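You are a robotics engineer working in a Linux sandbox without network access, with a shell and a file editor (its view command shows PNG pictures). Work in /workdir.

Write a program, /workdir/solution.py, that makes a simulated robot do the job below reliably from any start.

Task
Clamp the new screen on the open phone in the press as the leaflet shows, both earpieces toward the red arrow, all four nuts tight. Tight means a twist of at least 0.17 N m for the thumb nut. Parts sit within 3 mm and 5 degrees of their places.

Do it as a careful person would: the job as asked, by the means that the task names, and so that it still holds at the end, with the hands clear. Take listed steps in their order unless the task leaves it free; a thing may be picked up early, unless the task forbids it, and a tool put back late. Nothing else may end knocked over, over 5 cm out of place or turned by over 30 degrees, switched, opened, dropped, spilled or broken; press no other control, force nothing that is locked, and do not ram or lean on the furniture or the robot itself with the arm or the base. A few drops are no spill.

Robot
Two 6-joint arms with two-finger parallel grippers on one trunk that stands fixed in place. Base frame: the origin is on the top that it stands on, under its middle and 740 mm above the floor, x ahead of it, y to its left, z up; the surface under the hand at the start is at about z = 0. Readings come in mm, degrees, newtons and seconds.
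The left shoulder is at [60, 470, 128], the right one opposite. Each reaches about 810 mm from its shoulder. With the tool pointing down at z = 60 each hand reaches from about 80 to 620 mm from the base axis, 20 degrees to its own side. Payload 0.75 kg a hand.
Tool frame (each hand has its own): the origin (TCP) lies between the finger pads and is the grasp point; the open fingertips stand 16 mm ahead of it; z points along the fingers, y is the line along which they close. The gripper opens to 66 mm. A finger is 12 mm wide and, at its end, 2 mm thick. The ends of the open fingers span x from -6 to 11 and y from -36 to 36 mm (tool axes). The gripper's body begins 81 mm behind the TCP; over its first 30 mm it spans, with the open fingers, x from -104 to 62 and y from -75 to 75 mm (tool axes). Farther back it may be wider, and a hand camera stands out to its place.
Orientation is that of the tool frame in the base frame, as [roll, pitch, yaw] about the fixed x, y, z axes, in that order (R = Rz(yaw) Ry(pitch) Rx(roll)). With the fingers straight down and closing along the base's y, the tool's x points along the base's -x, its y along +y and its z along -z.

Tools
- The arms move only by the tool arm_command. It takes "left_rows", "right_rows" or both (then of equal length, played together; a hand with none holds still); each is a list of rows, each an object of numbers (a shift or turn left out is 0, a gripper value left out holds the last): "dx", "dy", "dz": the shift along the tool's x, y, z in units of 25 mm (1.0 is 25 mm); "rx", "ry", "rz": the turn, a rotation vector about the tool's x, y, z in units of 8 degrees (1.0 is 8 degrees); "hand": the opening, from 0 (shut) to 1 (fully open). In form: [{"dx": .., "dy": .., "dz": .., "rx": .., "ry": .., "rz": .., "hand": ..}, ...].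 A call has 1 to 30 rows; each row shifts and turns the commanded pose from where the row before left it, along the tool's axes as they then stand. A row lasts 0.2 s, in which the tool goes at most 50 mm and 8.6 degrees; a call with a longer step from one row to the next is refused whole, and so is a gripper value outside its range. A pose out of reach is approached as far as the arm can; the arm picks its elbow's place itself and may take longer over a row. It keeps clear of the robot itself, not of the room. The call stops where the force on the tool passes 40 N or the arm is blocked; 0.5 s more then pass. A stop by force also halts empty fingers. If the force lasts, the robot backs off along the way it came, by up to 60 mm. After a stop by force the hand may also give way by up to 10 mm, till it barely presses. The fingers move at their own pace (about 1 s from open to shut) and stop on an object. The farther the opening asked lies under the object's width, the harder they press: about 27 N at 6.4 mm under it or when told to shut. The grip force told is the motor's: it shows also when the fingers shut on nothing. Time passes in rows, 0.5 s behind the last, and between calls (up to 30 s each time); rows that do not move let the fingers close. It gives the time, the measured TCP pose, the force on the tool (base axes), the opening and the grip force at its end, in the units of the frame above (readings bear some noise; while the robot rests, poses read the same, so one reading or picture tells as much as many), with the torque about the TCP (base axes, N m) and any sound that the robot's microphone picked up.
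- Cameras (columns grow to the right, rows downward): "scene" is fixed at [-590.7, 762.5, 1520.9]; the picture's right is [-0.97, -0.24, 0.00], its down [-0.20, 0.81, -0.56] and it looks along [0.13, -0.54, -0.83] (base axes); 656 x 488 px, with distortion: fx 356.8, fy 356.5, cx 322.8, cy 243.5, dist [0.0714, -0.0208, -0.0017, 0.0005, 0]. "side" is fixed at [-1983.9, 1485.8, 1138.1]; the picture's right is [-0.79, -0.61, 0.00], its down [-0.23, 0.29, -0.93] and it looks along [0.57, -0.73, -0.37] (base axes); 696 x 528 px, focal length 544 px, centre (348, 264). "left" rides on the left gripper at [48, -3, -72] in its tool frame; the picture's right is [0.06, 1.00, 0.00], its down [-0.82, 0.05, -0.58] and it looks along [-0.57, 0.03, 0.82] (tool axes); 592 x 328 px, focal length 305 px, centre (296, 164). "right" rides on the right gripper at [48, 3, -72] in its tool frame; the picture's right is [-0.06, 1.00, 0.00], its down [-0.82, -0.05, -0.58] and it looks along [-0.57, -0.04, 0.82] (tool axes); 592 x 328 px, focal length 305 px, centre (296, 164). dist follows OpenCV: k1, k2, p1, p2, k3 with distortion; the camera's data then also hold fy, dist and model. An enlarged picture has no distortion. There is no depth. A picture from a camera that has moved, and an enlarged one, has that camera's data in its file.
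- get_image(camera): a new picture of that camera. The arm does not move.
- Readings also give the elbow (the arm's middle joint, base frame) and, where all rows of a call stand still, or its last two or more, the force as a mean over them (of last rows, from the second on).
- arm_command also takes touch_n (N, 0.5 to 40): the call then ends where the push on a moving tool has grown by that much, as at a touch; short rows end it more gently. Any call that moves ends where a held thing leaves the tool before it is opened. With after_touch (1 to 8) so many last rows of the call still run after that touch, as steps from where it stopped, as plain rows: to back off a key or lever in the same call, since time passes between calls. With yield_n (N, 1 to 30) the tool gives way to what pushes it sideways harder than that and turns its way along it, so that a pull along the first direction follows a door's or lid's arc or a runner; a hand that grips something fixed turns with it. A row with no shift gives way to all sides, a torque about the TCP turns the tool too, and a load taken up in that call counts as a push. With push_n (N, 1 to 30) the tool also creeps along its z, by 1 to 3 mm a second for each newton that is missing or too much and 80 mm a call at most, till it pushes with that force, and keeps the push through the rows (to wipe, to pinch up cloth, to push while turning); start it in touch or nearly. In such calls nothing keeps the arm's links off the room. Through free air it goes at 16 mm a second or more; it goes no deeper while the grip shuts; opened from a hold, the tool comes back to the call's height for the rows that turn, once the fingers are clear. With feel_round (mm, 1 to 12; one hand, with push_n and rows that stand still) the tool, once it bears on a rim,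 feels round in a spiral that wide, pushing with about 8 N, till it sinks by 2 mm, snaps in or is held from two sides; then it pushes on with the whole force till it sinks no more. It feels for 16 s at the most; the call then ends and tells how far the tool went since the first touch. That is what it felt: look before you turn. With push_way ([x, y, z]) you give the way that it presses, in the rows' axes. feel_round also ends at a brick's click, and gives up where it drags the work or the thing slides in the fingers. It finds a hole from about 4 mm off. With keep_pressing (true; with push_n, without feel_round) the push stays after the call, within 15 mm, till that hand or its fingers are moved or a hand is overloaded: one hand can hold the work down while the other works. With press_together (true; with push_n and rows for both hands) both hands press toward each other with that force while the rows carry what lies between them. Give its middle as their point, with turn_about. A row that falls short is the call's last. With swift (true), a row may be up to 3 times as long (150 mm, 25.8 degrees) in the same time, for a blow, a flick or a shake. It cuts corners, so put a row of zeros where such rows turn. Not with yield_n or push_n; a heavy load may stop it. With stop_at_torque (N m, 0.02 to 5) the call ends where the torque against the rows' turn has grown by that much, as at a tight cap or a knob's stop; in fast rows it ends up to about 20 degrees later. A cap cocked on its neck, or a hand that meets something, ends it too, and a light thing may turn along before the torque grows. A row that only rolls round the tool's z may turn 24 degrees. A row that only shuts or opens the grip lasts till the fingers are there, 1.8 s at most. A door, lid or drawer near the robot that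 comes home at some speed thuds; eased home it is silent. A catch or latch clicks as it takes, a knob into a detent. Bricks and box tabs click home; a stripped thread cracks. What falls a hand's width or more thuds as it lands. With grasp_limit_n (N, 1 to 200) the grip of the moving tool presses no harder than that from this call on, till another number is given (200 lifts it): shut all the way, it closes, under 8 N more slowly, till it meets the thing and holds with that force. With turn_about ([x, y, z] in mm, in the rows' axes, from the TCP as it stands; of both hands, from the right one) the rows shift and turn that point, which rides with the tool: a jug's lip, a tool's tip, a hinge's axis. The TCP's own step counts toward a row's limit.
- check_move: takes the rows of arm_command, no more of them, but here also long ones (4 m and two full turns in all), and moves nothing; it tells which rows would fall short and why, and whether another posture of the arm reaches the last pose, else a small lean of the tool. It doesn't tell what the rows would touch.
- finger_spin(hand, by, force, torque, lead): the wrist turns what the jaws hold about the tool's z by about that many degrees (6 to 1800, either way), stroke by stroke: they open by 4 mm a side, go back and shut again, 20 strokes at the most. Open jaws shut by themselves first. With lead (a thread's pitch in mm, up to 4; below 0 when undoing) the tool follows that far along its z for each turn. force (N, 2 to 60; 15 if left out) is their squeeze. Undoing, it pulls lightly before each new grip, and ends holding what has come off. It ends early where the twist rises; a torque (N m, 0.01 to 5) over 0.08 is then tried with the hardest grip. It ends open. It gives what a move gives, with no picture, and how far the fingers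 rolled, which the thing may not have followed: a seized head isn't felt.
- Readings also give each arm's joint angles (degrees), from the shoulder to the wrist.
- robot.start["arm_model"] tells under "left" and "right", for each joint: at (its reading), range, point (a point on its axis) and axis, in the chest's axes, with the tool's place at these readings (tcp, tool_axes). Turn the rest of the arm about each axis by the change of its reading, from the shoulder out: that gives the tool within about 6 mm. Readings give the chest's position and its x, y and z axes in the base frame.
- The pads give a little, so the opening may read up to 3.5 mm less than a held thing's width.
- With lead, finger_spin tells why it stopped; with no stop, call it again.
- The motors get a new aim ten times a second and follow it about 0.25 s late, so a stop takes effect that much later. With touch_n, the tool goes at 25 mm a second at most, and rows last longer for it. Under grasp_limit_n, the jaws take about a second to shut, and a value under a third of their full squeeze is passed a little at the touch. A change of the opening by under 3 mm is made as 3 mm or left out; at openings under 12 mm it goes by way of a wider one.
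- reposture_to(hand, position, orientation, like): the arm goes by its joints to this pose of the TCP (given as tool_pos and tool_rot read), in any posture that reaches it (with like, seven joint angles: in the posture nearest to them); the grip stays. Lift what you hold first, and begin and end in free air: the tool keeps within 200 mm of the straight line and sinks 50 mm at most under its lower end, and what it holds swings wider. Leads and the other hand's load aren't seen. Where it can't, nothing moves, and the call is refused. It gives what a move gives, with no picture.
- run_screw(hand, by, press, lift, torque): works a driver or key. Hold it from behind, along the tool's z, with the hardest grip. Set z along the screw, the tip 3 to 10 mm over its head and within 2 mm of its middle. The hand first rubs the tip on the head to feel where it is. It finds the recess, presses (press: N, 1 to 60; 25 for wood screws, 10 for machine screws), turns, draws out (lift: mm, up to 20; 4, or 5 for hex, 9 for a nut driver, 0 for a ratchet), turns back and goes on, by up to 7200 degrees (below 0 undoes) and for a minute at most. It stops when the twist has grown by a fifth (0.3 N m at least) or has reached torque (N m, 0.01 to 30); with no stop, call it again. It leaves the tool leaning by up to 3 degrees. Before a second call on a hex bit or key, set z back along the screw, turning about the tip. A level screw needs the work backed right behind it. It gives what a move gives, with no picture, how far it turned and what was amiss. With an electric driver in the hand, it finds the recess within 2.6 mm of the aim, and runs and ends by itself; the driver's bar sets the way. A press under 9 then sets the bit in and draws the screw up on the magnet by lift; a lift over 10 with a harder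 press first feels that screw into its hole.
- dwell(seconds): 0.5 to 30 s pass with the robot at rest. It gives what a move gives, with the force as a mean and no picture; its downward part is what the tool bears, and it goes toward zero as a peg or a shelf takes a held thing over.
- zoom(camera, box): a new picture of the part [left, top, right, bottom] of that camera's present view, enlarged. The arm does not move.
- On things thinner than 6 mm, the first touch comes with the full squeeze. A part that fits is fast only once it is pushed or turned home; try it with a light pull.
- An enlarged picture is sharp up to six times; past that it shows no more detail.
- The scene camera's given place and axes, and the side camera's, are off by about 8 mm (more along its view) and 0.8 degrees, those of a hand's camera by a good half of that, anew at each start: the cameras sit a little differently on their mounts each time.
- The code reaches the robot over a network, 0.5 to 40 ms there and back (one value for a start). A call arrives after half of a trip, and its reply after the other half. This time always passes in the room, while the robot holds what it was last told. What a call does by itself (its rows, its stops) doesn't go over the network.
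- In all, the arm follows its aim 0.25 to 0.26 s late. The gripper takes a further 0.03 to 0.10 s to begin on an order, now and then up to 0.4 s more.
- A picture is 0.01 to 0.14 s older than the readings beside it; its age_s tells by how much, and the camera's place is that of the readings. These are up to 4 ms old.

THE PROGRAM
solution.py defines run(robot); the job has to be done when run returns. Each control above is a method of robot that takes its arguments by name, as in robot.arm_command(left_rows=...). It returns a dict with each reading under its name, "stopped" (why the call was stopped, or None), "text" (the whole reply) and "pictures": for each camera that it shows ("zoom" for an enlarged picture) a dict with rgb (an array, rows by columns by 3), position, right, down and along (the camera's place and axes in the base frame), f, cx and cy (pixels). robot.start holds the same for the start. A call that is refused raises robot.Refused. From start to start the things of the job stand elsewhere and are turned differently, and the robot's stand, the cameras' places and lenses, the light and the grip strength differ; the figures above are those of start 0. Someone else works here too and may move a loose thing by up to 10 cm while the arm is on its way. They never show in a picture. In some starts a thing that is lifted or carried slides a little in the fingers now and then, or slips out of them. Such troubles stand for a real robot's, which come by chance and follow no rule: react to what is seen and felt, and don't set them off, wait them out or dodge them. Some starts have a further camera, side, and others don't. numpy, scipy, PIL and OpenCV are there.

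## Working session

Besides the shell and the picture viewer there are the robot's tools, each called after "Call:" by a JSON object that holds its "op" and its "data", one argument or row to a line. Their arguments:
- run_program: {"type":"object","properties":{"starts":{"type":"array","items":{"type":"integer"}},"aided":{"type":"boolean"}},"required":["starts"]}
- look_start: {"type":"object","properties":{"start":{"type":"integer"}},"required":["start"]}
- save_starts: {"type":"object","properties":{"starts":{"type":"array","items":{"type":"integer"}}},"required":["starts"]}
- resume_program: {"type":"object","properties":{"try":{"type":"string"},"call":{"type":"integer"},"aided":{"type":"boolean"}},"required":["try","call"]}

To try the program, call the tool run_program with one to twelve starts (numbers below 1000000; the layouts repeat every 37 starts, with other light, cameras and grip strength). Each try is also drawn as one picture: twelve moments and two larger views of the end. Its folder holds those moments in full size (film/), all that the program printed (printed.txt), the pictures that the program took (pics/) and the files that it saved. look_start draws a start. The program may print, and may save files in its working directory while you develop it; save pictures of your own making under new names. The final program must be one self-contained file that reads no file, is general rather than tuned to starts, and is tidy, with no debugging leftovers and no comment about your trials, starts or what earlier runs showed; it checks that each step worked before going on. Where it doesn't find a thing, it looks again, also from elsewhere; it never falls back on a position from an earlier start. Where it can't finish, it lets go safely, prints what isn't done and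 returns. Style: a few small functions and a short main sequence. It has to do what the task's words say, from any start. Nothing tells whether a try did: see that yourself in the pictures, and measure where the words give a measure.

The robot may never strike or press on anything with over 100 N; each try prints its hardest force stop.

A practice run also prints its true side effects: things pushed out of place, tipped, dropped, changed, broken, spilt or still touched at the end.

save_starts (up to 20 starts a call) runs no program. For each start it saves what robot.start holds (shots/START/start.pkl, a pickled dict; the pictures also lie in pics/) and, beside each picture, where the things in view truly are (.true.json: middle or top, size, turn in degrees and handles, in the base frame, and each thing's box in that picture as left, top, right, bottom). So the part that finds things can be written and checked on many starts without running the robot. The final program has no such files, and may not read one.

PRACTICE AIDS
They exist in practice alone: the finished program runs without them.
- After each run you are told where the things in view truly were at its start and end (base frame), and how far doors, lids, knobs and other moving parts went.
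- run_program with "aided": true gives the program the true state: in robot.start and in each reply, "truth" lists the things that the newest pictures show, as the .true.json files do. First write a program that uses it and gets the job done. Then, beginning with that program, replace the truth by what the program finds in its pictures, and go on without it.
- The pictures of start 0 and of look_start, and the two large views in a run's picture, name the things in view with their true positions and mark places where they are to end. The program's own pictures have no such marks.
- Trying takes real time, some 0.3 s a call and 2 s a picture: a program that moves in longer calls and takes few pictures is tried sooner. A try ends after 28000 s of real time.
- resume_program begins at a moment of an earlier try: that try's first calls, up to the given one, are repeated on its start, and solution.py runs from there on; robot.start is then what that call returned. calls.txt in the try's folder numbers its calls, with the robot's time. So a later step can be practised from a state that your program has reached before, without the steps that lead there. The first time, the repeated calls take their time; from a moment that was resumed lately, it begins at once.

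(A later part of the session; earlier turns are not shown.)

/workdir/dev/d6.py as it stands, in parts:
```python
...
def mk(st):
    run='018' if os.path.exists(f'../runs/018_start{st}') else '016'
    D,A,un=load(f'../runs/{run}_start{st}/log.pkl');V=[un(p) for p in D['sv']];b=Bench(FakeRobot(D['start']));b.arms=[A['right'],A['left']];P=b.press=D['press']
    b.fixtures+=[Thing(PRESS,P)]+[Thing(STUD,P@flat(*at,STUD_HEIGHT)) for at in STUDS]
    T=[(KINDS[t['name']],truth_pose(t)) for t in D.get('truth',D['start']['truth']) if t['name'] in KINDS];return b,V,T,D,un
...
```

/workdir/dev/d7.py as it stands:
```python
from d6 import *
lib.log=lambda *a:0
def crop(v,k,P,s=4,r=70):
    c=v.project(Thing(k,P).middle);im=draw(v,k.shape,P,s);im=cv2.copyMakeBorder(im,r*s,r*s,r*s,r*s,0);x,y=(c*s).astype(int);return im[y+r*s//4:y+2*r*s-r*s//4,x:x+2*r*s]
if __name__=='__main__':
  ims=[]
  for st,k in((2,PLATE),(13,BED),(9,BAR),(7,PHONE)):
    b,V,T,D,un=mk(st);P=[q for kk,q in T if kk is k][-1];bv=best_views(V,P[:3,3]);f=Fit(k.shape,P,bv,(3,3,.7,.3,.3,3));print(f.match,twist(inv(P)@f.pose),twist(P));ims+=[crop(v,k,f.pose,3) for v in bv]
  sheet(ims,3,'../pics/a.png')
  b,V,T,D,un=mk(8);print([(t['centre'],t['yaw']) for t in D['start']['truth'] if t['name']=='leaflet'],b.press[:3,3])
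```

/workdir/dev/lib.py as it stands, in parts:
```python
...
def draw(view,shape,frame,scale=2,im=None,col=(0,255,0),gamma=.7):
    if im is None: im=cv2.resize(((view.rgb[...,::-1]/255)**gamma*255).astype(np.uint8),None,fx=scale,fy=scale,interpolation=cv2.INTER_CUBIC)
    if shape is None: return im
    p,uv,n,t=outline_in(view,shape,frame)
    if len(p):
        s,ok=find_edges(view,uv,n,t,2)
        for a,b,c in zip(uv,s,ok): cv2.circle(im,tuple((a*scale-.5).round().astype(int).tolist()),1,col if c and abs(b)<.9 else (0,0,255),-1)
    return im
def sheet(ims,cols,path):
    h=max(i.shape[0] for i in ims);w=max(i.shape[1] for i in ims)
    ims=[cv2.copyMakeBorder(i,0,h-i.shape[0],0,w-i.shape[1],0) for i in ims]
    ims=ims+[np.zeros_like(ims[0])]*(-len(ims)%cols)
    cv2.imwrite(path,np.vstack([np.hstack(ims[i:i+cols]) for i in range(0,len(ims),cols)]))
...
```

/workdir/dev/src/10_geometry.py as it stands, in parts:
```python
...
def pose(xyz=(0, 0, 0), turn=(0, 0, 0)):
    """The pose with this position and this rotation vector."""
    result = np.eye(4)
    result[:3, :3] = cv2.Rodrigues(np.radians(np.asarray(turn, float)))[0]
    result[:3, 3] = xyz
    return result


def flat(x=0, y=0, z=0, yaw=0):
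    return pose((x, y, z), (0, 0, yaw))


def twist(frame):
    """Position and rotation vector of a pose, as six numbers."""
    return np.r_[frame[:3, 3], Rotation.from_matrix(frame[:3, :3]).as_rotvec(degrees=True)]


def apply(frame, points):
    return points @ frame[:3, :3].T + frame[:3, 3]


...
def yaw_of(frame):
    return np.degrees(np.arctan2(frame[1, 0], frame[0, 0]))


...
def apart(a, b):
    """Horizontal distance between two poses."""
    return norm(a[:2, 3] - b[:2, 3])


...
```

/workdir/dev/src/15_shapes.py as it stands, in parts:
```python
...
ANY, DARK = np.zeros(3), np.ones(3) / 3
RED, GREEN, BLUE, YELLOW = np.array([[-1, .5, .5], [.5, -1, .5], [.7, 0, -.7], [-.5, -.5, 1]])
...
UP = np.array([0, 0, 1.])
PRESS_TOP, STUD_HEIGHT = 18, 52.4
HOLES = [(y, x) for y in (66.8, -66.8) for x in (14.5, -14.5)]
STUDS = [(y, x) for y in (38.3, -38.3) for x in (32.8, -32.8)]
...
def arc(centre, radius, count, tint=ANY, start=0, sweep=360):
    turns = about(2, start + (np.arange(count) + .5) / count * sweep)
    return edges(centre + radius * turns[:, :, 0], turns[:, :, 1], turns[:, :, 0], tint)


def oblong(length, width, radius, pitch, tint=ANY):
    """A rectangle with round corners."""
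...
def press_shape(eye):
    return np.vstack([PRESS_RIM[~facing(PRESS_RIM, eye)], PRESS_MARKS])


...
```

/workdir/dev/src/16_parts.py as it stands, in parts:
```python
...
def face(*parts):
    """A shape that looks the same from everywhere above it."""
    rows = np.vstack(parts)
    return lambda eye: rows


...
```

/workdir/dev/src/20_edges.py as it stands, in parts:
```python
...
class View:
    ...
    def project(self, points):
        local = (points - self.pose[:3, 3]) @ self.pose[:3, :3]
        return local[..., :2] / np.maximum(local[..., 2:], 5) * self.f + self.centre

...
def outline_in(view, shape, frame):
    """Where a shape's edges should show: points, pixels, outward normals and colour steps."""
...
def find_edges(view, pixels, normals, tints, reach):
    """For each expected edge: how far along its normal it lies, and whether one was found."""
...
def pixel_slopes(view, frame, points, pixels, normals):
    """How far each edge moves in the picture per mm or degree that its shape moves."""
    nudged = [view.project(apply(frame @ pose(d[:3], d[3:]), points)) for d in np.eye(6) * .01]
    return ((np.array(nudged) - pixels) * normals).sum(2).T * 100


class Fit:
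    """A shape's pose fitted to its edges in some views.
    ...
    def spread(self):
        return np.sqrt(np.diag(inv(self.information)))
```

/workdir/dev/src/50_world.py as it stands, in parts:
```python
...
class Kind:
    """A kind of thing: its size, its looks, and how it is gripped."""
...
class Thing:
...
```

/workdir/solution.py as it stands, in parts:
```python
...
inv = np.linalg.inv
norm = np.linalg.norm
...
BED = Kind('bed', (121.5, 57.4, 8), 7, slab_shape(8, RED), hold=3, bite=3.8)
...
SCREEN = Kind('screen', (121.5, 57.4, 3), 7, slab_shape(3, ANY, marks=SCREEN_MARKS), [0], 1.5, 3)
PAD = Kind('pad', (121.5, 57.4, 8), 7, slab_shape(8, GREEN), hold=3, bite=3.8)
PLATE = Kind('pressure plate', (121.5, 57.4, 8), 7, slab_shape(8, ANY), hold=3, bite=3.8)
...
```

```bash
cd /workdir/dev; cat > d14.py <<'E'
from d7 import *
TOPS=np.vstack([arc((*at,32),3.62,16,-DARK*0) for at in HOLES]+[arc((*at,STUD_HEIGHT),2.3,12,ANY) for at in STUDS])
ims=[]
for st in map(int,sys.argv[1:]):
    b,V,T,D,un=mk(st);P=D['press'];last=None
    for d in D['data']:
        if d[0]=='hold' and d[1] in('bed','phone','screen','pad','pressure plate','clamp bar') and apart(d[2],P)<45:
            v=un(d[5][0]);k=[k for k in PARTS if k.name==d[1]][0];held=Thing(k,d[3]);v.blockers=[held]+[Thing(Kind(n,s,r),p) for n,s,r,p in d[6] if s[0]>50 and n!='press']
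            sh=lambda eye:np.vstack([press_shape(eye),TOPS])
            f=Fit(sh,P,[v],(1.5,1.5,1,.3,.3,.5),(4,3,2,2));e=twist(inv(P)@f.pose);rel=apply(inv(f.pose),apply(d[3],-k.size[2]*UP))
            if d[1]!=last or st==19:print(st,d[1][-5:],v.arm.side[0],'%.2f %d'%(f.match,f.count),'press',e.round(1),'slab rel',rel.round(1),'sp',f.spread()[:2].round(2))
            if d[1]!=last and len(ims)<9:ims.append(draw(v,k.shape,d[3],1,draw(v,sh,f.pose,1),(255,128,0)))
            last=d[1]
sheet(ims,3,'../pics/a.png')
E
python d14.py 19 8 16 12 | cut -c1-120
```

```text
19 bed l 0.31 27 press [-0.2  0.  -0.3  0.  -0.  -0. ] slab rel [-0.1  2.8 53.8] sp [0.67 0.18]
19 bed l 0.43 26 press [ 0.4 -0.1 -0.3  0.1 -0.  -0. ] slab rel [-0.4 -0.6 45.5] sp [0.44 0.16]
19 bed l 0.84 69 press [-0.  -0.2  0.   0.   0.1 -0.1] slab rel [ 0.3 -1.7 26.4] sp [0.11 0.06]
19 bed l 0.15 13 press [ 0.  -0.1 -0.  -0.  -0.   0. ] slab rel [ 1.2 -0.9 58.1] sp [1.5  0.41]
19 bed l 0.45 26 press [ 0.8 -0.   0.1  0.1  0.   0. ] slab rel [-2.  -0.3 45.7] sp [0.53 0.18]
19 bed l 0.70 40 press [-0.3 -0.1 -0.1  0.1  0.1 -0.1] slab rel [-1.1 -1.2 27.5] sp [0.14 0.07]
19 phone l 0.39 46 press [-0.2  0.1 -0.2  0.  -0.1  0. ] slab rel [ 3.6  0.7 47.6] sp [0.22 0.07]
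19 phone l 0.51 49 press [-0.1  0.  -0.3 -0.2 -0.  -0.1] slab rel [ 1.2 -0.  45. ] sp [0.17 0.05]
19 phone l 0.49 48 press [-0.   0.1 -0.8 -0.1 -0.  -0.1] slab rel [-0.9 -0.9 36.1] sp [0.15 0.05]
19 phone l 0.16 16 press [ 0.  -0.2  0.3 -0.   0.  -0. ] slab rel [-0.9 -1.3 61.6] sp [1.5  0.19]
19 phone l 0.63 49 press [-0.7 -0.2  0.1  0.1 -0.  -0.1] slab rel [ 4.   0.4 36.9] sp [0.12 0.05]
19 phone l 0.67 65 press [-0.5 -0.  -0.5 -0.1 -0.1  0.1] slab rel [ 3.7 -0.6 20.4] sp [0.07 0.05]
19 phone l 0.37 31 press [-2.  -1.1 -0.1 -0.1 -0.  -0.2] slab rel [ 5.8  0.2 57.5] sp [0.35 0.12]
19 phone l 0.33 35 press [-0.1  0.2 -0.2 -0.  -0.1 -0.1] slab rel [-0.  -1.1 48.2] sp [0.2  0.07]
19 phone l 0.40 36 press [-0.4  0.1 -0.4 -0.  -0.1 -0.1] slab rel [-0.3 -1.1 40.6] sp [0.19 0.06]
19 phone l 0.34 32 press [ 0.  -1.   2.5 -0.1  0.  -0.1] slab rel [ 0.7  0.8 54.8] sp [0.52 0.17]
19 phone l 0.32 36 press [ 0.   0.1 -0.2 -0.1 -0.1 -0.1] slab rel [ 0.2 -0.5 48. ] sp [0.17 0.07]
19 phone l 0.54 44 press [-0.6  0.1  0.1 -0.  -0.1  0. ] slab rel [ 1.1 -0.6 27.7] sp [0.13 0.06]
19 creen l 0.40 41 press [-0.7  0.3 -1.   0.  -0.2 -0.4] slab rel [ 2.  -1.8 65. ] sp [0.45 0.15]
19 creen l 0.42 48 press [-0.2 -0.2 -0.1 -0.1 -0.1  0. ] slab rel [ 1.3 -1.  46.3] sp [0.17 0.05]
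19 creen l 0.53 33 press [-0.1  0.3 -0.3 -0.  -0.  -0.1] slab rel [ 0.8 -0.6 26.4] sp [0.16 0.06]
19 creen l 0.30 34 press [-0.3  0.2 -0.3 -0.1 -0.  -0. ] slab rel [ 3.5  0.4 58.1] sp [0.27 0.06]
19 creen l 0.53 42 press [-1.6 -1.5  0.3 -0.   0.1 -0.3] slab rel [ 5.3  0.4 46.9] sp [0.12 0.05]
19 creen l 0.35 46 press [-1.2 -0.8  0.1 -0.1 -0.2 -0.1] slab rel [ 9.8  1.9 55.3] sp [0.15 0.07]
19 creen l 0.47 48 press [-0.4  0.1 -0.5 -0.2 -0.  -0. ] slab rel [ 2.2 -1.2 45.4] sp [0.16 0.05]
19 creen l 0.71 66 press [-0.5  0.  -0.4  0.1 -0.2 -0. ] slab rel [ 2.5 -0.6 27.6] sp [0.09 0.05]
19 pad l 0.14 13 press [ 0.   0.1  0.   0.   0.  -0. ] slab rel [-3.7  0.3 61.4] sp [1.5  0.39]
19 pad l 0.47 45 press [-0.2  0.  -0.1 -0.1 -0.1  0. ] slab rel [ 0.  -0.9 46.4] sp [0.19 0.06]
19 pad l 0.66 58 press [ 0.1  0.3 -0.2 -0.1 -0.   0. ] slab rel [ 0.7 -1.4 28.6] sp [0.1  0.05]
19 pad l 0.16 16 press [ 0.   0.1  0.   0.  -0.  -0. ] slab rel [ 1.4 -1.2 57.8] sp [0.55 0.37]
19 pad l 0.37 38 press [-0.2  0.1 -0.1 -0.1 -0.  -0. ] slab rel [ 0.9 -0.8 45.1] sp [0.19 0.05]
19 pad l 0.66 71 press [-0.4  0.  -0.1 -0.1 -0.1  0.1] slab rel [ 1.7  0.1 25. ] sp [0.1  0.05]
19 plate r 0.26 32 press [-0.5 -0.1 -0.2  0.  -0.1 -0. ] slab rel [-0.8  1.7 63.7] sp [0.49 0.1 ]
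19 plate r 0.75 46 press [ 0.2 -0.1 -0.1 -0.1  0.   0.1] slab rel [ 0.6  0.  47.9] sp [0.21 0.08]
19 plate r 0.77 43 press [ 0.2  0.  -0.2 -0.   0.1  0.1] slab rel [ 6.7  0.5 36. ] sp [0.13 0.1 ]
19 plate r 0.29 37 press [-0.1 -0.   0.  -0.  -0.1  0.1] slab rel [ 1.9  0.9 62.1] sp [0.27 0.09]
19 plate r 0.42 35 press [ 0.3 -0.2 -0.3 -0.1  0.1  0. ] slab rel [ 0.8 -0.4 48.3] sp [0.22 0.1 ]
19 plate r 0.57 40 press [ 0.3  0.3  0.  -0.2  0.   0.1] slab rel [ 2.8 -0.1 26.3] sp [0.12 0.06]
19 p bar r 0.46 63 press [ 0.2  0.1 -0.2 -0.  -0.   0.1] slab rel [38.9  1.  67. ] sp [0.09 0.12]
19 p bar r 0.72 38 press [ 0.  -0.1 -0.3 -0.   0.1 -0.1] slab rel [38.3  0.9 46.2] sp [0.26 0.39]
8 bed l 0.34 29 press [ 0.3 -0.3  0.  -0.   0.   0. ] slab rel [-1.3 -1.  60.2] sp [0.7  0.19]
8 phone l 0.33 32 press [-0.2 -0.2 -0.2  0.   0.   0. ] slab rel [ 1.9  1.4 60.4] sp [0.84 0.15]
8 creen l 0.31 29 press [ 0.5 -1.1  2.3 -0.   0.1  0.1] slab rel [-2.2 -1.3 68.6] sp [0.76 0.15]
8 pad l 0.29 27 press [-0.   0.1  0.   0.   0.   0. ] slab rel [-1.3  0.6 61. ] sp [1.5  0.15]
8 plate r 0.29 36 press [ 0.5 -0.2  0.1 -0.  -0.   0.1] slab rel [-2.1 -0.1 61.1] sp [0.64 0.13]
16 bed l 0.36 35 press [-0.6 -0.3 -0.1  0.1  0.1 -0. ] slab rel [ 0.2 -0.2 60.1] sp [0.42 0.1 ]
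16 phone l 0.36 35 press [-0.3 -0.  -0.1 -0.   0.   0. ] slab rel [ 2.6 -0.3 62.1] sp [0.54 0.12]
16 creen l 0.43 46 press [-0.2 -0.1 -0.1  0.1  0.1 -0. ] slab rel [ 2.   1.4 62.8] sp [0.21 0.08]
16 pad l 0.35 33 press [-0.6 -0.1 -0.3  0.   0.1 -0. ] slab rel [-3.4  1.7 60.5] sp [0.56 0.12]
16 plate r 0.29 37 press [ 0.  -0.1 -0.2 -0.  -0.  -0. ] slab rel [-2.5 -0.3 60.5] sp [0.45 0.11]
16 p bar r 0.46 66 press [-0.   0.   0.4  0.1 -0.1  0. ] slab rel [41.4 -1.  66.8] sp [0.1  0.11]
12 bed l 0.41 41 press [-0.  -0.1  0.1  0.1  0.1 -0.1] slab rel [-0.9  0.6 59.6] sp [0.18 0.07]
12 phone l 0.35 33 press [-0.2 -0.2 -0.1  0.   0.1 -0.1] slab rel [ 1.   0.9 63. ] sp [0.55 0.12]
12 creen l 0.46 50 press [-0.4 -0.1  0.3  0.1  0.1 -0.1] slab rel [ 0.   0.5 61.2] sp [0.2  0.08]
12 pad l 0.35 33 press [ 0.1 -0.2  0.   0.1  0.  -0.1] slab rel [-1.8  0.3 60.2] sp [0.46 0.09]
12 plate r 0.28 36 press [ 0.1 -0.1 -0.1 -0.  -0.1  0.1] slab rel [-1.9 -1.3 62.8] sp [0.62 0.12]
12 p bar l 0.38 39 press [ 0.   0.  -0.2  0.   0.  -0. ] slab rel [39.   1.2 64.3] sp [0.34 0.39]
```

View /workdir/pics/a.png

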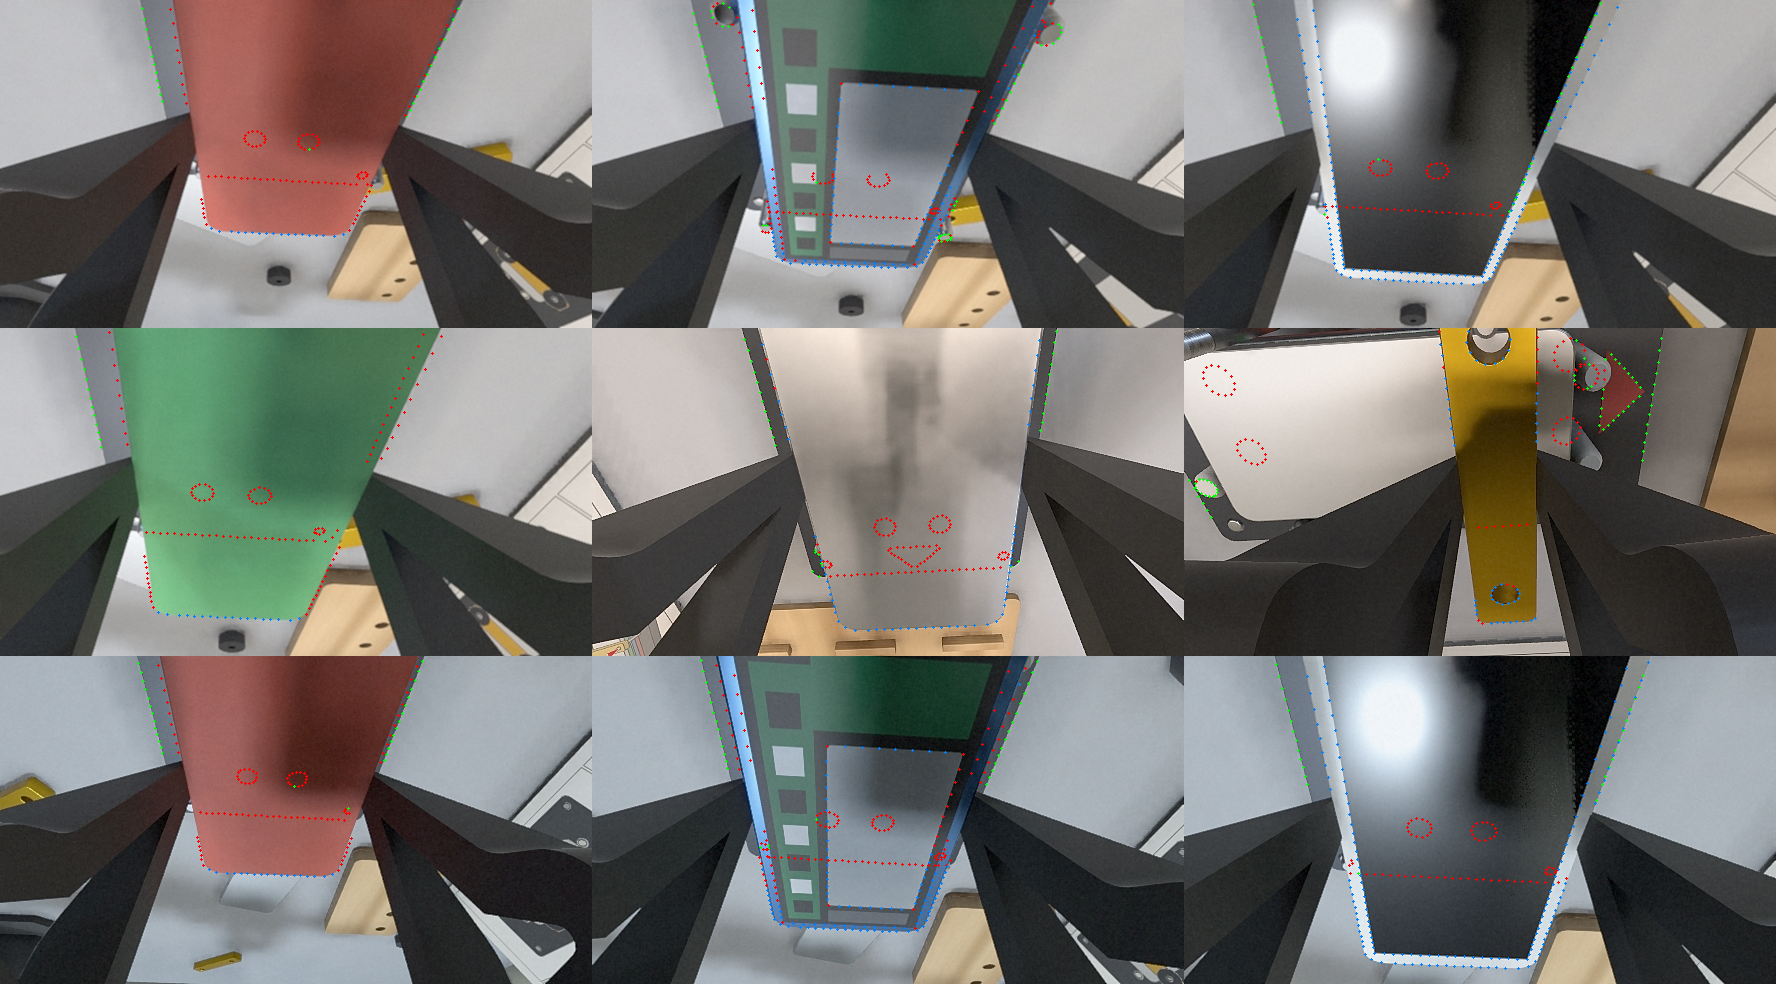

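```bash
cd /workdir/dev; cat > d15.py <<'E'
from d7 import *
C={}
for st in (18,6,4,8,12,14,16,19):
    b,V,T,D,un=mk(st)
    for d in D['data']:
        if d[0]=='refit' and (len(d[5])==2 or apart(d[2],D['press'])<5 and d[2][2,3]<60):
            vs=[un(p) for p in d[5]];bl=[Thing(Kind(n,s,r),p) for n,s,r,p in d[6]]
            for v in vs:v.blockers=bl
            C.setdefault((d[1],len(vs)),[]).append([vs,d[3],D['press']])
for k,tint,z in((BED,RED,8),(PAD,GREEN,27),(PLATE,ANY,35),(SCREEN,ANY,19)):
  sh=lambda x:face(oblong(121.5+x[0],57.4+x[1],7,2.9,tint))
  for n in(2,1):
    x=np.zeros(2);o=[]
    for it in range(3):
        A=np.eye(2)*.01;B=np.zeros(2);M=[];o=[]
        for c in C.get((k.name,n),[]):
            vs,P,press=c;dbt=np.array((1,1,1,1,1,1) if n==2 else (2,2,.05,.05,.05,1))
            if n==1 and it==0:P=press@flat(z=z,yaw=0 if abs(yaw_of(inv(press)@P))<90 else 180)
            f=Fit(sh(x),P,vs,dbt,(5,3,2),search=it==0);c[1]=P=f.pose
            if f.match<.7:continue
            M.append(f.match);J=[];R=[];o.append(float((apply(inv(press),P[:3,3])[0]*np.sign(vs[0].pose[:3,2]@press[:3,0]) if n==1 else P[2,3]).round(1)))
            for v in vs:
                base=sh(x)(0)[:,:3];p,uv,nn,t=outline_in(v,sh(x),P);idx=[np.argmin(norm(base-q,axis=1)) for q in p];s,ok=find_edges(v,uv,nn,t,3)
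                Jx=np.array([((v.project(apply(P,sh(x+e*.001)(0)[idx,:3]))-uv)*nn).sum(1)*1000 for e in np.eye(2)]).T;w=ok/(1+(s/1.2)**2)
                J.append(np.c_[Jx,pixel_slopes(v,P,p,uv,nn)]*w[:,None]);R.append(s*w)
            J=np.vstack(J);R=np.concatenate(R);H=J.T@J+np.diag([0,0,*1/dbt**2]);g=J.T@R;K=H[:2,2:]@inv(H[2:,2:]);A+=H[:2,:2]-K@H[2:,:2];B+=g[:2]-K@g[2:]
        if n==1:A[0,0]+=1e9
        x=x+np.linalg.solve(A,B)
    print(k.name,n,len(M),np.round(np.mean(M),2),x,o)
E
python d15.py 2>&1 | tail -12
```

```text
numpy/_core/fromnumeric.py:3860: RuntimeWarning: Mean of empty slice.
  return _methods._mean(a, axis=axis, dtype=dtype,
numpy/_core/_methods.py:144: RuntimeWarning: invalid value encountered in scalar divide
  ret = ret.dtype.type(ret / rcount)
bed 2 8 0.95 [-0.69 -0.1 ] [22.6, 22.8, 22.6, 21.8, 22.5, 21.7, 21.7, 22.7]
bed 1 8 0.99 [-0.    0.04] [-0.6, -1.0, 0.1, -1.1, -0.9, -1.2, -0.7, -1.0]
pad 2 8 0.95 [-0.24  0.23] [22.7, 22.7, 22.9, 21.7, 22.0, 21.1, 21.7, 22.2]
pad 1 8 1.0 [ 0.   -0.09] [-1.7, -1.8, -2.9, -2.8, -2.0, -1.9, -2.8, -3.2]
pressure plate 2 5 0.9 [-0.25 -0.37] [7.8, 7.6, 7.4, 7.4, 7.4]
pressure plate 1 0 nan [0. 0.] []
screen 2 8 0.98 [0.05 0.11] [17.3, 17.1, 17.2, 16.3, 17.1, 16.3, 16.8, 17.5]
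screen 1 8 1.0 [-0.    0.16] [-0.0, -1.3, -0.7, -0.0, -0.3, 1.5, 0.3, -0.3]
```

```bash
cd /workdir/dev; cat > d16.py <<'E'
import glob,re,numpy as np
np.set_printoptions(precision=2,suppress=True,linewidth=200)
import sys
R={}
for f in sorted(glob.glob(f'../runs/{sys.argv[1]}_*/out.txt')):
    k=None
    for l in open(f):
        if l.startswith('PICK'):k=' '.join(l.split()[1:-2]);first=True
        m=re.match(r'  hold \[(.*)\] (\S+) (\S+) opening (\S+)',l)
        if m and first:first=False;R.setdefault(k,[]).append([*map(float,m[1].split()),float(m[2]),float(m[4])])
for k,r in R.items():
    r=np.array(r);print(k,len(r),'median',np.median(r,0),'mad',np.median(abs(r-np.median(r,0)),0)[:6])
    if k in('bed','pad'):print('   z',r[:,2],'op',r[:,7])
E
python d16.py 016
```

```text
guide pin 32 median [-0.15 -0.08  0.01  0.14  0.14  0.    0.84  8.6 ] mad [0.21 0.06 0.31 0.18 0.5  0.  ]
bed 8 median [-2.04  0.13  1.65  0.2  -0.   -0.21  0.98 54.75] mad [0.14 0.06 0.16 0.09 0.12 0.14]
   z [1.81 1.55 1.5  5.62 1.67 1.41 1.62 1.81] op [55.  54.7 54.8 54.7 54.6 55.  55.6 54.7]
phone 8 median [-0.11  0.07 -0.74  1.25  0.14 -0.03  0.8  57.2 ] mad [0.43 0.04 0.52 0.47 0.34 0.06]
screen 8 median [-0.17  0.11  0.01  0.22 -0.   -0.05  0.96 56.85] mad [0.17 0.05 0.09 0.19 0.08 0.07]
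pad 8 median [-2.01  0.13  1.76  0.3  -0.34 -0.07  1.   54.6 ] mad [0.14 0.04 0.29 0.15 0.32 0.12]
   z [1.34 1.5  1.63 1.5  2.17 2.46 1.89 2.09] op [54.9 54.5 54.6 54.5 54.6 55.  55.3 54.5]
pressure plate 5 median [ 0.66 -0.09 -1.27 -0.28 -0.42 -0.28  0.92 57.4 ] mad [0.37 0.02 0.16 0.08 0.1  0.24]
clamp bar 10 median [ 0.06 -0.09 -1.12  0.01  0.92  0.02  0.84 16.9 ] mad [0.32 0.1  0.66 0.06 0.4  0.07]
thumb nut 11 median [-0.53 -0.1   0.13  0.05  0.11  0.29  0.84 22.8 ] mad [0.42 0.09 0.22 0.14 0.17 1.24]
```

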